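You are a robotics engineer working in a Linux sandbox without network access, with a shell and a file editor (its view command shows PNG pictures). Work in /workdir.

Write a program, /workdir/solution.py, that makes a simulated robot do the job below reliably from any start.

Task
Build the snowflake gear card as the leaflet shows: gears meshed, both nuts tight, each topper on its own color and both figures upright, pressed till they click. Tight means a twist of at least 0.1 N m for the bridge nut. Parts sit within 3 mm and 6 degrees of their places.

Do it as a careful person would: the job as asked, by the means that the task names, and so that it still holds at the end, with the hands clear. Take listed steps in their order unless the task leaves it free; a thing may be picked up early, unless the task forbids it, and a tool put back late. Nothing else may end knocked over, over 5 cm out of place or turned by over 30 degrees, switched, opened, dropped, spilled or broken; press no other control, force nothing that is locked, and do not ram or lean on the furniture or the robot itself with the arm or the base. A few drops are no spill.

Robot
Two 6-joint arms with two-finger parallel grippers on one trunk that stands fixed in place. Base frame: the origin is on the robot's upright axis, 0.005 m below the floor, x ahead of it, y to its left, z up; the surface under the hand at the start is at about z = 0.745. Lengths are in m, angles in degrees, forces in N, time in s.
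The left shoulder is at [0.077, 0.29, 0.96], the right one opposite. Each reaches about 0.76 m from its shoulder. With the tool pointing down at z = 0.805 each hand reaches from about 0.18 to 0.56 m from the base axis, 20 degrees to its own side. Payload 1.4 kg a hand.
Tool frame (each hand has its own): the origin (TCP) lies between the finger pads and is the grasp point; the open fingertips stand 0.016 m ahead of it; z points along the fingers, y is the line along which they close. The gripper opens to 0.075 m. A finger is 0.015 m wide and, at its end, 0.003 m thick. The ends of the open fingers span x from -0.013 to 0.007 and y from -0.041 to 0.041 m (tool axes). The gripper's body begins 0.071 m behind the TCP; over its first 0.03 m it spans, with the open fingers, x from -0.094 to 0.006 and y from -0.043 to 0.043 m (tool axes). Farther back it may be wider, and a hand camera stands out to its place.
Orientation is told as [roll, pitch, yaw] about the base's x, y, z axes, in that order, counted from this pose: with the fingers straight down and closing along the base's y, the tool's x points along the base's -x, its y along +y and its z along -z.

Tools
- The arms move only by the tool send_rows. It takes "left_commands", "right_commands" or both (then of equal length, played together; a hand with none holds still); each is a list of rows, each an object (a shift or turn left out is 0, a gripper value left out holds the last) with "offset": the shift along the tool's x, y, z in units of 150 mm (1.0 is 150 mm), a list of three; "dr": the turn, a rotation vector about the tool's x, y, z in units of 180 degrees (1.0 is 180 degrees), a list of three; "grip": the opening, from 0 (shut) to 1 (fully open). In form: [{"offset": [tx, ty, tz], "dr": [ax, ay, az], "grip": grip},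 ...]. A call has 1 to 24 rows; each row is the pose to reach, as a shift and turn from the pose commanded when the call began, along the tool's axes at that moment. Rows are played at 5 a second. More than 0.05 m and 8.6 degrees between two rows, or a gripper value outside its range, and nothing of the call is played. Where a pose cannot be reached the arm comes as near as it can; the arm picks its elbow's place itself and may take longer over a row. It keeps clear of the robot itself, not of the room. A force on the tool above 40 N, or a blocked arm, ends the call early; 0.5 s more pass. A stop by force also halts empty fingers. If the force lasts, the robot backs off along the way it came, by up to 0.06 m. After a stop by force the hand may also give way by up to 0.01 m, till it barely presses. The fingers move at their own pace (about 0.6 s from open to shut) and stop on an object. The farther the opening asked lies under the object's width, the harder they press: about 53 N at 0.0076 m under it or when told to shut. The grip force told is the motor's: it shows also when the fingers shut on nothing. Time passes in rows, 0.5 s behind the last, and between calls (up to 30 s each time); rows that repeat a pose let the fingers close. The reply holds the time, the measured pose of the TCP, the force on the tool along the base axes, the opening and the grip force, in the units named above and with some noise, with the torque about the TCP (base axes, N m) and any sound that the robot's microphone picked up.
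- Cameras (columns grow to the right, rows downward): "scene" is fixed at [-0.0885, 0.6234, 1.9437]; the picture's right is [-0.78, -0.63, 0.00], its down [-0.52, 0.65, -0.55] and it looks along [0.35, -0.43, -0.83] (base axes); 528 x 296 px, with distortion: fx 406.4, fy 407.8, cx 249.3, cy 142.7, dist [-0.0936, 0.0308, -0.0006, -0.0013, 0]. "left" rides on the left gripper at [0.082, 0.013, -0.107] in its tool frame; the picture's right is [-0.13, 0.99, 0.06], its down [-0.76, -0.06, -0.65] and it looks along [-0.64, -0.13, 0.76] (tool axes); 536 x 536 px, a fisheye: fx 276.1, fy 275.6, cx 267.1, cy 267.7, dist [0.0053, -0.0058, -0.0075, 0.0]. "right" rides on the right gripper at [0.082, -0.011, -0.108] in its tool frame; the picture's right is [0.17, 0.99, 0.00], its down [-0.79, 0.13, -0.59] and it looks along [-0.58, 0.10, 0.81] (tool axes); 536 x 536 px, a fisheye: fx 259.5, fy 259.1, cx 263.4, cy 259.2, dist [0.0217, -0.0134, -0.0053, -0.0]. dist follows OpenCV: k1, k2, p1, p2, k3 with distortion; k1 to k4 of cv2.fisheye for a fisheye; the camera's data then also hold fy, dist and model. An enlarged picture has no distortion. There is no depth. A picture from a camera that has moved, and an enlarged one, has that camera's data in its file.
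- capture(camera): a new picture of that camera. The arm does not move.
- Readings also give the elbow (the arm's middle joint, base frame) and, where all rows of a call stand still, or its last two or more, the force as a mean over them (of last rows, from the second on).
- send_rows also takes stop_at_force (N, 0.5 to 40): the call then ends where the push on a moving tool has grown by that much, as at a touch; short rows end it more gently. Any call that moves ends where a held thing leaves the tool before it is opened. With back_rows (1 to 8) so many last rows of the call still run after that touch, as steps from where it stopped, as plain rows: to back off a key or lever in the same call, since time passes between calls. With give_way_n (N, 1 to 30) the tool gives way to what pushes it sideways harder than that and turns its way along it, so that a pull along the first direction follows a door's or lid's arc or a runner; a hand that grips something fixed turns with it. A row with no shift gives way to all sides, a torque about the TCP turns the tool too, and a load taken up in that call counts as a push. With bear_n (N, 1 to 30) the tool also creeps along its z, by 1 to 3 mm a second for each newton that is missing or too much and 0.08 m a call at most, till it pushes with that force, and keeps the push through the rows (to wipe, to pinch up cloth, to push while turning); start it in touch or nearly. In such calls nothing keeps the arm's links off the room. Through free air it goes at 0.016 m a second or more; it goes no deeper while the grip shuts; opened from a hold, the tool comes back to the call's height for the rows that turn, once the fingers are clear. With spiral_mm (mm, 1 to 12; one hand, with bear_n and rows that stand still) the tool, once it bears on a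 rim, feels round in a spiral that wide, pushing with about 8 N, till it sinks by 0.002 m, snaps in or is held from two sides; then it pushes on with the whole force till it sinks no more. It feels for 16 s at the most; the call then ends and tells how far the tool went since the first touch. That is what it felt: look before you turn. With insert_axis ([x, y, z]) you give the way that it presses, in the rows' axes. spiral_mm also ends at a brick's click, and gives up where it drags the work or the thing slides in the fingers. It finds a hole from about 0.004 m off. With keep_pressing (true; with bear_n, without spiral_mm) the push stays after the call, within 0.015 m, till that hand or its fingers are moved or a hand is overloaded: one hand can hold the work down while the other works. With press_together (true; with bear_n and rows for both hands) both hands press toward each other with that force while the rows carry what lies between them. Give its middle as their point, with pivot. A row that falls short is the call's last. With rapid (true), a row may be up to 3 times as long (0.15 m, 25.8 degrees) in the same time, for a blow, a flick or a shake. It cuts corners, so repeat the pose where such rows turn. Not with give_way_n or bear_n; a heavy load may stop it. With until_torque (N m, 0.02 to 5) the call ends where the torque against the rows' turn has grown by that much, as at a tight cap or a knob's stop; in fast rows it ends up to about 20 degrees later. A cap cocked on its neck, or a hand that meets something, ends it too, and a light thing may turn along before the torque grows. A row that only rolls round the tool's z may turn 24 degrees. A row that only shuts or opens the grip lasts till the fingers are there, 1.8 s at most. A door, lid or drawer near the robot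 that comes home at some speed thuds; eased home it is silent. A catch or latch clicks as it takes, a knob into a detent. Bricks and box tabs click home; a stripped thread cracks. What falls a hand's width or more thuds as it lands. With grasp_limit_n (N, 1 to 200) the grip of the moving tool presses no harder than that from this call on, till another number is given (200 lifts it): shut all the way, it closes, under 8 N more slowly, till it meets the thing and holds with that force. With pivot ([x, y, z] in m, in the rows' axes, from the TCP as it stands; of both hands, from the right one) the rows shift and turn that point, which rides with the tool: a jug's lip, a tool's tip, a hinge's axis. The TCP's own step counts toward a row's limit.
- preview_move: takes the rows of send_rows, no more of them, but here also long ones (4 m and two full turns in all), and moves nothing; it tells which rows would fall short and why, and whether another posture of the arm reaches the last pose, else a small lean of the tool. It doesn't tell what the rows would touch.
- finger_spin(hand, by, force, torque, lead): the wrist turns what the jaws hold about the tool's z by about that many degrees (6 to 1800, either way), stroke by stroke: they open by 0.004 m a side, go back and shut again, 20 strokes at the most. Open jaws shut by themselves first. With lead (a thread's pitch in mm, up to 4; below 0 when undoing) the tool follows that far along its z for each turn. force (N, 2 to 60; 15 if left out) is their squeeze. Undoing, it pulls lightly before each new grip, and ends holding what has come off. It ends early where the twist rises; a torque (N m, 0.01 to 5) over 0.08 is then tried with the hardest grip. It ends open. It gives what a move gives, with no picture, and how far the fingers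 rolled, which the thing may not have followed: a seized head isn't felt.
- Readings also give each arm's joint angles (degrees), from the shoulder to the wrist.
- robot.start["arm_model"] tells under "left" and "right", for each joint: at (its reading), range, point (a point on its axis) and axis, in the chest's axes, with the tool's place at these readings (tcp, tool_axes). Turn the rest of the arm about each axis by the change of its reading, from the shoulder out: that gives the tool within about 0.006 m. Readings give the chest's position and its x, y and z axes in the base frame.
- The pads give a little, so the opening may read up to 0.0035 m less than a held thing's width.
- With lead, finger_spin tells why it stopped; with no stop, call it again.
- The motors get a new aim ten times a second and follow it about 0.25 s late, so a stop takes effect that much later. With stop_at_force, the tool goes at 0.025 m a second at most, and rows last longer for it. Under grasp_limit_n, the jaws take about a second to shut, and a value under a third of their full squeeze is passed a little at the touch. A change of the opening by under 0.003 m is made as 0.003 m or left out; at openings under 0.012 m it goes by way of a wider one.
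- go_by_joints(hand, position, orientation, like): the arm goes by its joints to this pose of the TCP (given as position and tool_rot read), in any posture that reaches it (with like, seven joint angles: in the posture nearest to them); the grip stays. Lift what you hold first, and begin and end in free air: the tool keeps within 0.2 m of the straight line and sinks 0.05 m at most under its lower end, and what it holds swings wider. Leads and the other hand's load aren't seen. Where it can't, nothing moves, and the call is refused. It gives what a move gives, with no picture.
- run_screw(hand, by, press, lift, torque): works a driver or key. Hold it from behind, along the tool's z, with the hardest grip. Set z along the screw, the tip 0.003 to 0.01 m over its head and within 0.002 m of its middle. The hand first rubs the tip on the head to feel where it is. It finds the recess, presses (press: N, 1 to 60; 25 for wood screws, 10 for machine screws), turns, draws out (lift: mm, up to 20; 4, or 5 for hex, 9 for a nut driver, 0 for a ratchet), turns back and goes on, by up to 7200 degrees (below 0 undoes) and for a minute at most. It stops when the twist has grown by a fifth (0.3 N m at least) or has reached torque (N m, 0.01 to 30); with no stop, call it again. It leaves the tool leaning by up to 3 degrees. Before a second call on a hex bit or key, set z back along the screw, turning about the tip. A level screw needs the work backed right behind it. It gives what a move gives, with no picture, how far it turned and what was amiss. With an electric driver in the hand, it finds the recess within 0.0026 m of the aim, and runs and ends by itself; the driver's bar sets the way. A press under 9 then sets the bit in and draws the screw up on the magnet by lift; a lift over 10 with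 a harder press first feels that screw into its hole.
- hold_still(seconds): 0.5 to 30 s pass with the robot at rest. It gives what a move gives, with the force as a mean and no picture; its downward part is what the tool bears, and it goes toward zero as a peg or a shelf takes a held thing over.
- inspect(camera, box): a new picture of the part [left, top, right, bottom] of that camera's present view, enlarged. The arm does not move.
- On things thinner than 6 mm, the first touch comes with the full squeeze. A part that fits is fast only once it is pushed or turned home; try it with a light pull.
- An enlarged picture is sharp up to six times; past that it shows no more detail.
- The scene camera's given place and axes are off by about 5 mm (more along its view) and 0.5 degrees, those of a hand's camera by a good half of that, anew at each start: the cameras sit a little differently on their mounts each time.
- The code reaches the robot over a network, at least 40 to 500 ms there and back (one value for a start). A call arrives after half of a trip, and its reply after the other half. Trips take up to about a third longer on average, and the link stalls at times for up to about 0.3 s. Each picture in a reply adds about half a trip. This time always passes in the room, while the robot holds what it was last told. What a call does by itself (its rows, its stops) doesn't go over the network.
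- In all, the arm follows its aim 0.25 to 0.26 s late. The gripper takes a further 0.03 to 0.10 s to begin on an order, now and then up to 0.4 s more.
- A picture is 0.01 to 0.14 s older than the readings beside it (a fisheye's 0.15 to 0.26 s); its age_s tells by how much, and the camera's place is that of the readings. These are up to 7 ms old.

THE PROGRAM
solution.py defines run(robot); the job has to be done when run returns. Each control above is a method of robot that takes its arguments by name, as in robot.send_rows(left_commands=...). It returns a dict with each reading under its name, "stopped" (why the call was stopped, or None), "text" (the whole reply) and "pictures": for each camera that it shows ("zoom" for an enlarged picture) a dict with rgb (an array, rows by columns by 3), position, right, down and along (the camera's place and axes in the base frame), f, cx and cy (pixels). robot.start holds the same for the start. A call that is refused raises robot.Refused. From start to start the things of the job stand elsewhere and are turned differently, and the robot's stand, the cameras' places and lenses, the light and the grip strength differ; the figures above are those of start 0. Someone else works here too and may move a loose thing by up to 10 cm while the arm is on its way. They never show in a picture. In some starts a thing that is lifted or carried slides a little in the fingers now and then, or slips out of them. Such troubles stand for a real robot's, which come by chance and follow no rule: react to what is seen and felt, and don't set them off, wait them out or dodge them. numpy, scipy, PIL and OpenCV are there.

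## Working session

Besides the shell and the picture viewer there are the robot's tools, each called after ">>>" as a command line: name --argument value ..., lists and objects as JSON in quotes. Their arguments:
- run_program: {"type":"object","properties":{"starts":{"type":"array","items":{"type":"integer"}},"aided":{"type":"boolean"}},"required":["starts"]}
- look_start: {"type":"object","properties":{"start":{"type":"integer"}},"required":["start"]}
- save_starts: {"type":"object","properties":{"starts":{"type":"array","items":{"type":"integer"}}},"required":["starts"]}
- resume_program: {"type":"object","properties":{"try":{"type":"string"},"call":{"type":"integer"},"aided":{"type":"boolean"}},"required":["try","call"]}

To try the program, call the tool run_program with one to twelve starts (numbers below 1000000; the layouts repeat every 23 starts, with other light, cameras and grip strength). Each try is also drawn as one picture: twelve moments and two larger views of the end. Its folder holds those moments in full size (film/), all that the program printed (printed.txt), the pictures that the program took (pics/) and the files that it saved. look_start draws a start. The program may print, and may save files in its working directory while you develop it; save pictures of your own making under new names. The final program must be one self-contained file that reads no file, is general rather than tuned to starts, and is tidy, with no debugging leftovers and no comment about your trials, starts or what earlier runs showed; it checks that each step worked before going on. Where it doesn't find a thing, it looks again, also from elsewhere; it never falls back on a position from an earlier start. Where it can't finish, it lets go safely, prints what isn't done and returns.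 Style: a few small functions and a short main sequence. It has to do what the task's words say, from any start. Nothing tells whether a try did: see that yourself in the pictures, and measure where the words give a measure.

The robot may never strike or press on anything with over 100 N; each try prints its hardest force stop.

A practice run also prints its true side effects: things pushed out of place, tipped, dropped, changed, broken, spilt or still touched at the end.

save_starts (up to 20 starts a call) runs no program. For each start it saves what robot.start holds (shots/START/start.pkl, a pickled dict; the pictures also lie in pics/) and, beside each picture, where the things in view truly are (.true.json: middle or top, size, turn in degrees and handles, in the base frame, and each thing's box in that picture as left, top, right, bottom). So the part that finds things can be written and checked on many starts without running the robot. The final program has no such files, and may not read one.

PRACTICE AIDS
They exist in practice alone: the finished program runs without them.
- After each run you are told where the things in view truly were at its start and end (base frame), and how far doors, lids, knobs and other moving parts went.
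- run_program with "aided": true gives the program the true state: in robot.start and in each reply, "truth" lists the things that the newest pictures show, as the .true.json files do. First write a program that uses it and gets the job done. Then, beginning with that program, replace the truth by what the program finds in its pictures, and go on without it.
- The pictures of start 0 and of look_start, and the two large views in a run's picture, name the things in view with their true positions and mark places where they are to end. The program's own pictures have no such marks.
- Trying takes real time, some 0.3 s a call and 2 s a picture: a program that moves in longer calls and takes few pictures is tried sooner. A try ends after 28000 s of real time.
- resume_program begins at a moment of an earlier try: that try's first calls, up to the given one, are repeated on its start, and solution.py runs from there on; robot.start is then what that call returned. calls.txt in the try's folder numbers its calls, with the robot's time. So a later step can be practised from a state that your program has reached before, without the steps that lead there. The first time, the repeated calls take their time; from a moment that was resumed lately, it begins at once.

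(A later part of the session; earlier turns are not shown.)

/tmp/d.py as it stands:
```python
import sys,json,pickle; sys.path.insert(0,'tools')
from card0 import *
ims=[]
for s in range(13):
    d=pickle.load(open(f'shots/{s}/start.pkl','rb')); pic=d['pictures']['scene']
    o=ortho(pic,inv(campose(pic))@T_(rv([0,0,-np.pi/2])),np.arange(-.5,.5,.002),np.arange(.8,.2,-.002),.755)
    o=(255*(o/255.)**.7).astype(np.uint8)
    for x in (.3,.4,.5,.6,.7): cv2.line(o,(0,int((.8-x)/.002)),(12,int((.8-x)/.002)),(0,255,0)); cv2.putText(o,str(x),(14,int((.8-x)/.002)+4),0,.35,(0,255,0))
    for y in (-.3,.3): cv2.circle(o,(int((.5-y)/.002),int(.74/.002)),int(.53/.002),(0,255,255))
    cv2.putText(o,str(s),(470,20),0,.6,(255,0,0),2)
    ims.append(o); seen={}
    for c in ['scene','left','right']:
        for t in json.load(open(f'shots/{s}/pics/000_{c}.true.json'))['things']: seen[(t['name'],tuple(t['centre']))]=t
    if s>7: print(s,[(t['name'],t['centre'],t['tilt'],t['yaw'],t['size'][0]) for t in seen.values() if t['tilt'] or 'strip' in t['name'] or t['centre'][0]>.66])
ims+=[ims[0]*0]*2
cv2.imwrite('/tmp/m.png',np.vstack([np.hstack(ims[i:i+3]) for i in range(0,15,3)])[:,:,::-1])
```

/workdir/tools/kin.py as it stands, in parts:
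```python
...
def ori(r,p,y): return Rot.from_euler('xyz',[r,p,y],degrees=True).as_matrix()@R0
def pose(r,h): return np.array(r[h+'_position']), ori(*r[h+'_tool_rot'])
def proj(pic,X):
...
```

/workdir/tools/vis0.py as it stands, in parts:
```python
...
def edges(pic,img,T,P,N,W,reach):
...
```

```bash
mkdir -p /workdir/src && cd /workdir/src && cat > a_core.py <<'E'
"""Builds the snowflake gear card.

Robot poses are in millimetres and radians. The kit is described in its own units (the card is
220 units long); how many millimetres a unit has is measured at the start.
"""
import itertools

import cv2
import numpy as np
from numpy.linalg import inv, norm
from scipy import ndimage, optimize
from scipy.spatial.transform import Rotation

DEG = np.pi / 180
X, Y, Z = np.eye(3)


class Trouble(Exception):
    """A step did not work out."""


# ---------------------------------------------------------------- geometry

def frame(shift=(0, 0, 0), turn=(0, 0, 0)):
    pose = np.eye(4)
    pose[:3, :3] = cv2.Rodrigues(np.array(turn, float))[0]
    pose[:3, 3] = shift
    return pose


def apply(pose, points):
    return np.asarray(points, float) @ pose[:3, :3].T + pose[:3, 3]


def rotvec(pose):
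    return Rotation.from_matrix(pose[:3, :3]).as_rotvec()


def yaw(pose):
    return np.arctan2(pose[1, 0] - pose[0, 1], pose[0, 0] + pose[1, 1])


def tilt(pose):
    return np.arccos(min(1, pose[2, 2]))


def wrap(angle, period=2 * np.pi):
    return (angle + period / 2) % period - period / 2


def between(a, b, share):
    """The pose that share of the straight way from a to b."""
    step = inv(a) @ b
    return a @ frame(step[:3, 3] * share, rotvec(step) * share)


def hand_pose(point, heading, lean):
    """Jaws level, the camera looking along heading, the fingers leaning that way by lean."""
    return frame(point, Z * heading) @ frame(turn=Y * (np.pi - lean))


# ---------------------------------------------------------------- arms

LINKS = [((0, 0, 0), Z), ((20, 0, 0), Y), ((0, 0, 264), Y), ((245, 0, 60), Y), ((0, 0, -73.9), X), ((0, 0, 0), Z)]
TOOL = frame((-44.5, 0, -166.4), Y * np.pi)
JOINT_RANGE = np.array([[-140, -85, -55, -175, -85, -116], [140, 110, 83, -3, 85, 116]]) * DEG
STIFFNESS = np.array([80, 80, 80, 10, 10, 10]) * 1e3      # N mm per radian
FRICTION = np.array([.3, .87, .55, .45, .47, .33]) * DEG  # how far a joint trails its command
SAG = np.array([0, .19, 0, 0, 0, 0]) * DEG


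class Arm:
    """One arm. `q` are the joints as read, `aim` as commanded; `pose` is where the hand truly is."""

    def __init__(self, robot, name):
        self.robot, self.name = robot, name
        self.side = 1 if name == "left" else -1
        self.shoulder = np.array([60, 300 * self.side, 960.])
        self.errors = np.zeros((3, 6))                    # per joint: offset, flex, backlash
        self.slack = np.zeros(6)
        self.q = self.aim = self.joints(self.read_pose(robot.start))
        self.in_step = False
        self.read(robot.start)
        self.mount = inv(self.read_pose(robot.start)) @ camera_pose(robot.start["pictures"][name])

    def chain(self, q):
        """The hand's pose and Jacobian at joints q."""
        pose, points, axes = frame(self.shoulder), [], []
        for (shift, axis), angle in zip(LINKS, q):
            pose = pose @ frame(shift, axis * angle)
            points.append(pose[:3, 3])
            axes.append(pose[:3, :3] @ axis)
        pose = pose @ TOOL
        return pose, np.c_[np.cross(axes, pose[:3, 3] - points), axes].T

    def joints(self, pose):
        """The joints that give a pose; NaN beyond the arm's length."""
        wrist = pose @ inv(TOOL)
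        x, y, z = wrist[:3, 3] - self.shoulder
        swing = np.arctan2(y, x)
        m = (frame(turn=-Z * swing) @ wrist)[:3, :3]
        pitch = np.arctan2(m[0, 2], m[2, 2])
        out, up = np.hypot(x, y) - 20 + 73.9 * np.sin(pitch), z + 73.9 * np.cos(pitch)
        fore = np.hypot(245, 60)
        cosine = (out ** 2 + up ** 2 - 264 ** 2 - fore ** 2) / (2 * 264 * fore)
        bend = np.arccos(cosine) if abs(cosine) < 1 else np.nan
        lift = np.arctan2(out, up) - np.arctan2(fore * np.sin(bend), 264 + fore * cosine)
        elbow = bend - np.arctan2(245, 60)
        return np.array([swing, lift, elbow, pitch - lift - elbow, -np.arcsin(m[1, 2]), np.arctan2(m[1, 0], m[1, 1])])

    def error_terms(self, q, slack):
        """What each joint's offset, flex under the hand's weight and backlash are multiplied by."""
        pose, jacobian = self.chain(q)
        lever = -jacobian.T @ np.r_[Z, np.cross(pose[:3, :3] @ (-40, 0, -120), Z)] / 500
        return np.array([np.ones(6), lever, slack])

    def true_pose(self, q):
        return self.chain(q + (self.errors * self.error_terms(q, self.slack)).sum(0))[0]

    @property
    def pose(self):
        return self.true_pose(self.q)

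    def solve(self, pose):
        """The joint readings at which the hand is truly at a pose."""
        q = self.joints(pose)
        return q - (self.errors * self.error_terms(q, self.slack)).sum(0) if np.isfinite(q).all() else q

    def margin(self, pose):
        """How far the joints stay from their limits at a pose; negative where it is out of reach."""
        q = self.solve(pose)
        return np.nan_to_num(np.min([q - JOINT_RANGE[0], JOINT_RANGE[1] - q]), nan=-1)

    def read_pose(self, reply):
        turn = Rotation.from_euler("xyz", reply[self.name + "_tool_rot"], degrees=True).as_rotvec()
        return frame(np.multiply(reply[self.name + "_position"], 1000), turn) @ frame(turn=Y * np.pi)

    def read(self, reply):
        q = self.joints(self.read_pose(reply))
        self.slack = np.clip(self.slack + (q - self.q) / (.2 * DEG), -1, 1)
        self.q, self.reply = q, reply
        self.width = reply[self.name + "_gripper_width"] * 1000
        return reply

    def resync(self, aim):
        """Commands an absolute pose, so that the commanded pose is known again."""
        pose = self.chain(aim)[0]
        angles = Rotation.from_matrix((pose @ frame(turn=Y * np.pi))[:3, :3]).as_euler("xyz", degrees=True)
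        self.read(self.robot.go_by_joints(hand=self.name, position=(pose[:3, 3] / 1000).tolist(),
                                          orientation=angles.tolist()))
        self.aim, self.in_step = aim, True

    def play(self, aims, opening=None, **options):
        """Commands the joint aims, five a second."""
        for first in range(0, len(aims), 24):
            batch, origin = aims[first:first + 24], inv(self.chain(self.aim)[0])
            steps = [origin @ self.chain(aim)[0] for aim in batch]
            grip = {} if opening is None else {"grip": float(np.clip(opening / 75, 0, 1))}
            rows = [{"offset": (s[:3, 3] / 150).round(9).tolist(), "dr": (rotvec(s) / np.pi).round(9).tolist(), **grip}
                    for s in steps]
            reply = self.read(self.robot.send_rows(**{self.name + "_commands": rows}, **options))
            self.aim = batch[-1]
            if reply["stopped"]:
                self.aim, self.in_step = self.q, False
                raise Trouble(reply["stopped"])

    def follow(self, path, push=(0, 0, 0), rest=1, **options):
        """Runs through joint readings, leading each joint by its friction and pushing with a force (N)."""
        aims, last, lead = [], self.q, np.zeros(6)
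        for n, q in enumerate(path):
            lead = np.clip(lead + (q - last) / (.03 * DEG), -1, 1)
            load = self.chain(q)[1][:3].T @ push / STIFFNESS * (n + 1) / len(path)
            aims.append(q + lead * FRICTION - SAG + load)
            last = q
        if not np.isfinite(aims).all():
            raise Trouble("out of reach")
        self.play(aims + aims[-1:] * rest, **options)

    def swing(self, pose, **options):
        """Goes to a pose through free air, all joints together."""
        q = self.solve(pose)
        if not np.isfinite(q).all():
            raise Trouble("out of reach")
        speed = np.abs([self.chain(self.q + (q - self.q) * s)[1] @ (q - self.q) for s in (0, .5, 1)]).max(0)
        count = int(max(norm(speed[:3]) / 24, norm(speed[3:]) / (4.5 * DEG))) + 2
        self.follow([self.q + (q - self.q) * s for s in eased(count)], **options)

    def glide(self, pose, pace=8, **options):
        """Goes to a pose along a straight line, by about pace mm a row."""
        here = self.pose
        step = inv(here) @ pose
        count = int(max(norm(step[:3, 3]) / pace, norm(rotvec(step)) / (4 * DEG))) + 2
        shift = self.q - self.solve(here)
        self.follow([self.solve(between(here, pose, s)) + shift for s in eased(count)], **options)

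    def look(self):
        reply = self.read(self.robot.capture(camera=self.name))
        return Shot(reply["pictures"][self.name], self)

    def zoom(self, point, radius):
        """An enlarged picture of what lies within radius of a point."""
        lens = Shot(self.robot.start["pictures"][self.name], self)
        centre = apply(inv(lens.pose), point)
        pixels = lens.project(centre + radius * np.array([X, -X, Y, -Y]))
        half = np.clip(np.ptp(pixels, axis=0).max() / 2, 45, 200)
        middle = np.clip(pixels.mean(0), half, np.array(lens.rgb.shape[1::-1]) - half - 1)
        box = np.r_[middle - half, middle + half].astype(int).tolist()
        return Shot(self.read(self.robot.inspect(camera=self.name, box=box))["pictures"]["zoom"], self)


def eased(count):
    return (1 - np.cos(np.arange(1, count + 1) * np.pi / count)) / 2


E
cat > b_vision.py <<'E'
# ---------------------------------------------------------------- pictures

FINGER = np.array([(7, 0, 16), (-3, 0, 16), (7, 3, 16), (-3, 3, 16), (7, 8, -12), (7, 23, -55), (7, 0, -70),
                   (-60, 0, -60), (-60, 12, -60)])


def camera_pose(picture):
    axes = np.array([picture["right"], picture["down"], picture["along"]]).T
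    return frame(np.multiply(picture["position"], 1000), Rotation.from_matrix(axes).as_rotvec())


class Shot:
    """A picture from a hand camera, with the arm's state when it was taken."""

    def __init__(self, picture, arm):
        self.arm, self.q, self.width = arm, arm.q, arm.width
        self.terms = arm.error_terms(arm.q, arm.slack)
        self.rgb = picture["rgb"]
        self.focal = np.array([picture["f"], picture.get("fy", picture["f"])])
        self.centre = np.array([picture["cx"], picture["cy"]])
        self.bend = np.r_[picture["dist"][::-1], 1] if picture.get("model") == "fisheye" else None
        self.clear = None

    @property
    def pose(self):
        return self.arm.chain(self.q + (self.arm.errors * self.terms).sum(0))[0] @ self.arm.mount

    def project(self, points):
        """Pixels of points given in the camera's frame."""
        if self.bend is None:
            return points[..., :2] / np.maximum(points[..., 2:], 1) * self.focal + self.centre
        off_axis = norm(points[..., :2], axis=-1, keepdims=True) + 1e-9
        angle = np.minimum(np.arctan2(off_axis, points[..., 2:]), 1.4)
        return points[..., :2] / off_axis * angle * np.polyval(self.bend, angle ** 2) * self.focal + self.centre

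    def shows(self, pixels):
        """Which pixels lie in the picture and not on the hand itself."""
        if self.clear is None:
            self.clear = self.unhidden()
        column, row = np.moveaxis(np.clip(pixels, 0, np.array(self.clear.shape[::-1]) - 1).round().astype(int), -1, 0)
        return self.clear[row, column] > 0

    def unhidden(self):
        clear = np.zeros(self.rgb.shape[:2], np.uint8)
        clear[1:-1, 1:-1] = 1
        if self.bend is not None:
            rows, columns = np.indices(clear.shape)
            clear[np.hypot(columns - self.centre[0], rows - self.centre[1]) > 1.06 * self.focal[0]] = 0
        solids = [(FINGER + Y * self.width / 2) * (1, side, 1) for side in (1, -1)]
        for solid in solids + [list(itertools.product((7, -94), (55, -55), (-66, -160)))]:
            pixels = self.project(apply(inv(self.arm.mount), solid))
            cv2.fillConvexPoly(clear, cv2.convexHull(pixels.astype(np.int32)), 0)
        return cv2.erode(clear, np.ones((7, 7), np.uint8))

    def colours(self, pixels):
        return cv2.remap(self.rgb, pixels.astype(np.float32), None, cv2.INTER_CUBIC,
                         borderMode=cv2.BORDER_REPLICATE).astype(np.float32)

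    def flattened(self, plane, xs, ys):
        """The picture laid onto a plane (a pose in the camera's frame), and where that is seen."""
        pixels = self.project(apply(plane, np.stack(np.meshgrid(xs, ys, 0), -1)[:, :, 0]))
        return self.colours(pixels), self.shows(pixels)


# ---------------------------------------------------------------- edge models
# An edge sample is a row of: point, direction along the edge, and the way the colour changes across
# it from its left to its right as the camera sees it (zero where any change will do).

ANY, DARKER = (0, 0, 0), (-.58, -.58, -.58)


def polyline(corners, z=0, change=ANY, step=1.0, closed=True):
    corners = np.array(corners, float)
    if corners.shape[1] == 2:
        corners = np.c_[corners, np.full(len(corners), z)]
    samples = []
    for a, b in list(zip(corners, np.roll(corners, -1, 0)))[:None if closed else -1]:
        count = max(1, round(norm(b - a) / step))
        samples += [np.r_[a + (b - a) * (n + .5) / count, (b - a) / norm(b - a), change] for n in range(count)]
    return np.array(samples)


def circle(radius, z, change=ANY, centre=(0, 0), step=1.0):
    angles = np.linspace(0, 2 * np.pi, int(2 * np.pi * radius / step), endpoint=False)
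    c, s, zero = np.cos(angles), np.sin(angles), 0 * angles
    return np.c_[centre[0] + radius * c, centre[1] + radius * s, zero + z, -s, c, zero, np.tile(change, (len(c), 1))]


def flanks(post, eye):
    """The two upright outlines of a cylinder (x, y, radius, foot, top) seen from eye."""
    x, y, radius, foot, top = post
    toward = np.arctan2(eye[1] - y, eye[0] - x)
    spread = np.arccos(min(1, radius / np.hypot(eye[0] - x, eye[1] - y)))
    return np.array([(x + radius * np.cos(a), y + radius * np.sin(a), z, 0, 0, 1, *ANY)
                     for a in (toward - spread, toward + spread) for z in np.arange(foot + .5, top, .8)]).reshape(-1, 9)


def behind(points, posts, eye):
    """Which points the cylinders hide from eye."""
    hidden = np.zeros(len(points), bool)
    ray = eye - points
    for x, y, radius, foot, top in posts:
        low, high = ((level - points[:, 2]) / np.maximum(ray[:, 2], 1e-6) for level in (foot, top))
        offset = points[:, :2] - (x, y)
        nearest = np.clip(-(offset * ray[:, :2]).sum(1) / (ray[:, :2] ** 2).sum(1), np.maximum(low, 0), high)
        hidden |= (high > 1e-4) & (norm(offset + nearest[:, None] * ray[:, :2], axis=1) < radius - .05)
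    return hidden


class Shape:
    """Edge samples, cylinders whose outlines count as edges too, and cylinders that only hide."""

    def __init__(self, edges, posts=(), covers=()):
        self.edges, self.posts, self.covers = np.vstack(edges), list(posts), list(covers)

    def seen_from(self, eye):
        samples = np.vstack([self.edges] + [flanks(post, eye) for post in self.posts])
        return samples[~behind(samples[:, :3], self.posts + self.covers, eye)]


def find_edges(shot, pose, samples, reach):
    """Searches across each sample, up to reach pixels: the edge's pixel, its normal and its strength."""
    pixels = shot.project(apply(pose, samples[:, :3]))
    along = shot.project(apply(pose, samples[:, :3] + .01 * samples[:, 3:6])) - pixels
    normals = along[:, ::-1] * (-1, 1) / (norm(along, axis=1, keepdims=True) + 1e-12)
    steps = np.arange(-reach - 2, reach + 2.1, .5)
    profile = shot.colours(pixels[:, None] + steps[:, None] * normals[:, None])
    slope = ndimage.gaussian_filter1d(profile, 1.8, axis=1, order=1)[:, 3:-3]
    change = samples[:, None, 6:]
    response = np.where(change.any(2), (slope * change).sum(2), norm(slope, axis=2))
    steps, rows = steps[3:-3], np.arange(len(samples))
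    peaks = np.where((response[:, 1:-1] >= response[:, :-2]) & (response[:, 1:-1] >= response[:, 2:]), response[:, 1:-1], 0)
    best = np.argmax(np.sqrt(np.maximum(peaks, 0)) * np.exp(-(steps[1:-1] / reach) ** 2 / 2), 1)
    a, b, c = (response[rows, best + n] for n in range(3))
    found = steps[best + 1] + np.clip((a - c) / (a - 2 * b + c - 1e-9), -1, 1) / 4
    return pixels + found[:, None] * normals, normals, peaks[rows, best]


def fit(shot, shape, pose, unit, reaches, spread=(50, 50, 50, 1, 1, 1), own_hand=False):
    """Moves a shape's pose (in the camera's frame) onto the picture's edges.

    spread tells how far the pose given may be off along and about its own axes.
    Returns the pose and the share of the edges in view that were met.
    """
    first, size = pose, np.diag([unit, unit, unit, 1])
    prior, sharp = 1 / np.square(spread), .5 if shot.bend is not None else 1.
    for reach in reaches:
        samples = shape.seen_from(inv(pose)[:3, 3] / unit)
        samples = samples[shot.shows(shot.project(apply(pose @ size, samples[:, :3]))) | own_hand]
        if len(samples) < 20:
            return first, 0
        edge, normals, strength = find_edges(shot, pose @ size, samples, reach)
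        points = samples[:, :3] * unit
        here = shot.project(apply(pose, points))
        pull = np.stack([((shot.project(apply(pose, points + .01 * axis)) - here) * normals).sum(1) for axis in (X, Y, Z)], 1)
        jacobian = np.c_[pull, np.cross(points, pull)] / .01
        for width in (reach, reach / 2, max(reach / 4, sharp)):
            miss = ((shot.project(apply(pose, points)) - edge) * normals).sum(1)
            weight = np.clip(strength / 4, 0, 1) / (1 + (miss / width) ** 2) ** 2 / (sharp + reach / 4) ** 2
            moved = inv(first) @ pose
            step = np.linalg.solve(jacobian.T * weight @ jacobian + np.diag(prior),
                                   -jacobian.T @ (weight * miss) - prior * np.r_[moved[:3, 3], rotvec(moved)])
            pose = pose @ frame(step[:3], step[3:])
    miss = ((shot.project(apply(pose, points)) - edge) * normals).sum(1)
    return pose, np.mean((np.abs(miss) < sharp) & (strength > 1))


E
cat > c_kit.py <<'E'
# ---------------------------------------------------------------- the kit, in its own units

def snow_line(u):
    return -10.7 + 3.15 * np.cos(u * 3 * np.pi / 220)


def card_edges():
    rim = polyline([(-110, -52.5), (110, -52.5), (110, 52.5), (-110, 52.5)], change=DARKER, step=1.5)
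    rim[rim[:, 1] > -10.7, 6:] = (.7, 0, -.7)
    u = np.linspace(108, -108, 140)
    return [rim, polyline(np.c_[u, snow_line(u)], change=(-.7, -.7, 0), step=2, closed=False)]


def card_guess(shot, unit):
    """Where the card's blue sky over white snow best matches the picture (camera's frame)."""
    xs, ys, height = np.arange(250, 800, 3), np.arange(-350, 350, 3), 755
    flat, seen = shot.flattened(inv(shot.pose) @ frame(Z * height), xs, ys)
    red, green, blue = np.moveaxis(np.log(flat + 4), 2, 0)
    sky = np.clip((blue - red - .05) / .1, 0, 1) * seen
    snow = np.clip((green - 4.5) / .4, 0, 1) * (red - green < .12) * (1 - sky) * seen
    x, y = np.meshgrid(*[np.arange(-60, 61) * 3 / unit] * 2)
    matches = []
    for angle in np.arange(-120, -59, 3) * DEG:
        u, v = x * np.cos(angle) + y * np.sin(angle), y * np.cos(angle) - x * np.sin(angle)
        inside, near = (abs(u) < 110) & (abs(v) < 52.5), (abs(u) < 125) & (abs(v) < 65)
        score = sum(cv2.filter2D(image, -1, np.float32(2 * (inside & area) - near), borderType=cv2.BORDER_CONSTANT)
                    for image, area in ((sky, v > snow_line(u)), (snow, v < snow_line(u))))
        _, best, _, (column, row) = cv2.minMaxLoc(score)
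        matches.append((best, xs[column], ys[row], angle))
    _, x, y, angle = max(matches)
    return inv(shot.pose) @ frame((x, y, height), Z * angle)


E
cat > /workdir/tools/dev.py <<'E'
import sys,pickle,glob,types,cv2,time,traceback,numpy as np
cv2.setNumThreads(1)
np.set_printoptions(suppress=True,linewidth=220,precision=2)
def source(): return ''.join(open(f).read() for f in sorted(glob.glob('/workdir/src/[a-z]_*.py'))).rstrip()+'\n'
def load(path=None):
    if path is None:
        import os; path='/tmp/lib_%d.py'%os.getpid(); open(path,'w').write(source())
    m=types.ModuleType('lib'); sys.modules['lib']=m; exec(compile(open(path).read(),path,'exec'),m.__dict__); return m
def pack(r):
    r=dict(r)
    if r.get('pictures'): r['pictures']={k:dict(p,rgb=cv2.imencode('.png',p['rgb'],[cv2.IMWRITE_PNG_COMPRESSION,1])[1].tobytes()) for k,p in r['pictures'].items()}
    return r
def unpack(r):
    r=dict(r)
    if r.get('pictures'): r['pictures']={k:dict(p,rgb=cv2.imdecode(np.frombuffer(p['rgb'],np.uint8),1)) for k,p in r['pictures'].items()}
    return r
class Rec:
    def __init__(s,robot):
        s.robot=robot; s.start=robot.start; s.Refused=robot.Refused; s.f=open('rec.pkl','wb'); s.n=0; s.tag=None; s.t=0
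        pickle.dump(('start',{},pack(robot.start),None),s.f); s.out=open('log.txt','w')
    def log(s,*a): print('%d|%.0f'%(s.n,s.t),*a,file=s.out,flush=True)
    def __getattr__(s,name):
        def call(**kw):
            s.n+=1
            try: r=getattr(s.robot,name)(**kw)
            except s.Refused as e:
                pickle.dump((name,kw,{'refused':str(e)},s.tag),s.f); s.log('REFUSED',name,e); raise
            s.t=r.get('time_s',s.t)
            pickle.dump((name,kw,pack(r),s.tag),s.f); s.f.flush()
            if name not in('preview_move','capture','inspect'):
                for l in r['text'].split('\n'):
                    if not l.startswith(('left_','right_','time_s','chest','left joints allow','right joints allow')): s.log('TEXT',l)
            return r
        return call
def records(run):
    f=open(f'/workdir/runs/{run}/rec.pkl','rb')
    while 1:
        try: yield pickle.load(f)
        except (EOFError,pickle.UnpicklingError): return
class Fake:
    class Refused(Exception): pass
    def __init__(s,start): s.start=unpack(start)
def shots(L,run,want=lambda tag:True):
    """yield (n, tag, arm, shot or None, reply)"""
    it=records(run); robot=Fake(next(it)[2]); arms={h:L.Arm(robot,h) for h in('left','right')}
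    for n,(name,kw,r,tag) in enumerate(it,1):
        h=kw.get('camera') or kw.get('hand') or ('left' if 'left_commands' in kw else 'right')
        if h not in arms or h+'_position' not in r: continue
        a=arms[h]; a.read(r)
        if r.get('pictures') and want(tag): yield n,tag,a,L.Shot(list(unpack(r)['pictures'].values())[0],a),r
def draw(L,shot,shape,pose,unit,img=None,s=2,col=(0,255,0),mask=True):
    if img is None: img=cv2.resize(shot.rgb,None,fx=s,fy=s,interpolation=cv2.INTER_CUBIC)
    S=shape.seen_from(np.linalg.inv(pose)[:3,3]/unit); px=shot.project(L.apply(pose,S[:,:3]*unit))
    for p in px[shot.shows(px)|(not mask)]: cv2.circle(img,tuple(int(v) for v in np.clip((p+.5)*s-.5,-1e4,1e4)*8),6,col,-1,cv2.LINE_AA,3)
    return img
def sheet(ims,cols,path='/tmp/m.png',size=None):
    ims=[np.clip(i,0,255).astype(np.uint8) for i in ims]
    if size: ims=[cv2.resize(i,(size,int(size*i.shape[0]/i.shape[1])),interpolation=cv2.INTER_AREA) for i in ims]
    h=max(i.shape[0] for i in ims); w=max(i.shape[1] for i in ims); M=np.zeros((h*((len(ims)+cols-1)//cols),w*cols,3),np.uint8)
    for k,i in enumerate(ims): M[k//cols*h:k//cols*h+i.shape[0],k%cols*w:k%cols*w+i.shape[1]]=i if i.ndim==3 else i[...,None]
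    cv2.imwrite(path,M[...,::-1])
def text(img,t,y=14,sc=.5):
    img=np.ascontiguousarray(img); cv2.putText(img,str(t),(2,y),0,sc,(0,0,0),3,cv2.LINE_AA); cv2.putText(img,str(t),(2,y),0,sc,(255,255,0),1,cv2.LINE_AA); return img
E
cat > /workdir/solution.py <<'E'
import sys; sys.path.insert(0,'/workdir/tools')
from dev import *
def run(robot):
    L=load(); R=Rec(robot); D=L.DEG; hp=L.hand_pose; inv=np.linalg.inv
    arms=[L.Arm(R,h) for h in('left','right')]; card=L.Shape(L.card_edges()); moves=[]
    k=[t['size'][0] for t in robot.start['truth'] if 'strip' in t['name']][0]/.22
    play=L.Arm.play
    def logged(a,aims,*b,**o):
        q=a.q; play(a,aims,*b,**o); moves.append((a.name,R.tag,q,a.aim,a.q))
    L.Arm.play=logged
    for a in arms: a.resync(a.solve(hp((300,a.side*400,950),0,0)))
    for a in arms:
        s=a.side; C=None
        for n,(p,h,l) in enumerate([((300,s*330,900),0,0),((500,s*350,900),0,15),((300,s*100,900),0,0),((500,s*100,900),-s*10,18),((440,s*60,920),-s*25,20)]):
            R.tag=('survey',n); a.swing(hp(p,h*D,l*D)); shot=a.look()
        T,sc=L.fit(shot,card,L.card_guess(shot,k),k,(24,16,12,8,4,2,2)); C=shot.pose@T; R.log(a.name,sc,C[:3,3])
        for n,(u,v,z,dh,l) in enumerate([(-90,10,80,0,15),(-60,10,80,40,25),(-40,10,220,0,20),(-30,0,80,-40,30),(0,15,65,0,35),(40,0,90,20,35),(70,5,70,-10,42),(-60,-20,120,-70,10),(-70,-20,150,60,0),(-80,15,60,0,35)]):
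            p=L.apply(C,(u*s*k,v*k,0))+(0,0,z); d=p-a.shoulder; R.tag=('cal',n)
            while a.margin(hp(p,np.arctan2(d[1],d[0])+dh*s*D,l*D))<.02: p[:2]-=d[:2]*.02
            a.swing(hp(p,np.arctan2(d[1],d[0])+dh*s*D,l*D)); shot=a.look()
            T,sc=max((L.fit(shot,card,T0,k,(24,16,12,8,4,2,2)) for T0 in(inv(shot.pose)@C,L.card_guess(shot,k))),key=lambda f:f[1])
            if sc>.5: C=shot.pose@T
            R.log(n,sc,C[:3,3])
            if n in(4,9):
                for m,(u,v) in enumerate([(-15,20),(15,20)] if n==4 else [(-98,20),(-68,20),(-66,-31)]):
                    R.tag=('pin',n,m); a.zoom(L.apply(C,(u*s*k,v*k,8)),25)
        p=L.apply(C,(-40*s*k,-35*k,0)); d=p-a.shoulder; h=np.arctan2(d[1],d[0]); R.tag=('shut',)
        a.swing(hp(p+(0,0,45),h,25*D),opening=0,rest=3); shot=a.look()
        T,sc=L.fit(shot,card,inv(shot.pose)@C,k,(24,16,12,8,4,2,2)); C=shot.pose@T
        R.tag=('touch',); a.glide(hp(L.apply(C,(-40*s*k,-35*k,9)),h,25*D),pace=4); shot=a.look()
        T,sc=L.fit(shot,card,inv(shot.pose)@C,k,(24,16,12,8,4,2,2)); R.log('touch',sc,(inv(T)@inv(a.mount))[:3,3])
        R.tag=('touchzoom',); a.zoom(L.apply(a.pose,(0,0,10)),20)
        R.tag=('up',); a.glide(hp(p+(0,0,60),h,25*D),opening=75); a.look()
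        rng=np.random.default_rng(int(k*1000)+s)
        for n in range(14):
            dq=np.zeros(6); dq[[[0],[3,4,5]][n%2]]=1; dq*=rng.normal(0,.3*D if n%2==0 else .6*D,6)
            R.tag=('fine',dq); a.follow([a.q+dq]); a.look()
        R.tag=('park',); a.glide(L.frame((0,0,60))@a.pose,pace=20); a.swing(hp((300,a.side*400,950),0,0))
    pickle.dump(moves,open('moves.pkl','wb'))
E
cd /workdir && python3 - <<'E'
import sys; sys.path.insert(0,'tools')
from dev import *
L=load()
d=pickle.load(open('shots/0/start.pkl','rb'))
class R: start=d
for h in('left','right'):
    a=L.Arm(R,h); print(a.q/L.DEG,d[h+'_joint angles'],a.pose[:3,3],a.mount[:3,3])
D=pickle.load(open('runs/005_start0/log.pkl','rb')); R.start=D['start']
e=[e for e in D['log'] if 'pic' in e][2]; a=L.Arm(R,e['h']); a.read(e['r']); s=L.Shot(e['pic'],a); c=L.Shape(L.card_edges())
t=time.time();T=L.card_guess(s,1.345);print(time.time()-t); t=time.time();T,sc=L.fit(s,c,T,1.345,(24,16,12,8,4,2,2)); print(sc,time.time()-t,(s.pose@T))
E
```

```text
[-31.54  16.49  -1.02 -15.56  -0.53  31.34] [31.6, 16.4, 0.0, 89.1, 74.4, 89.5, 31.4] [310.8 117.1 965.5] [  80.82   12.38 -107.33]
[-35.03   5.01  12.13 -17.46  -0.99  34.93] [-35.2, 4.9, 0.0, 102.2, 72.5, 90.9, -35.0] [ 256.4 -472.3  968.1] [  81.15   -9.42 -107.73]
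0.12116026878356934
0.9891500904159132 0.025513410568237305 [[  0.     1.     0.04 482.85]
 [ -1.     0.    -0.03  63.45]
 [ -0.03  -0.04   1.   756.39]
 [  0.     0.     0.     1.  ]]
```

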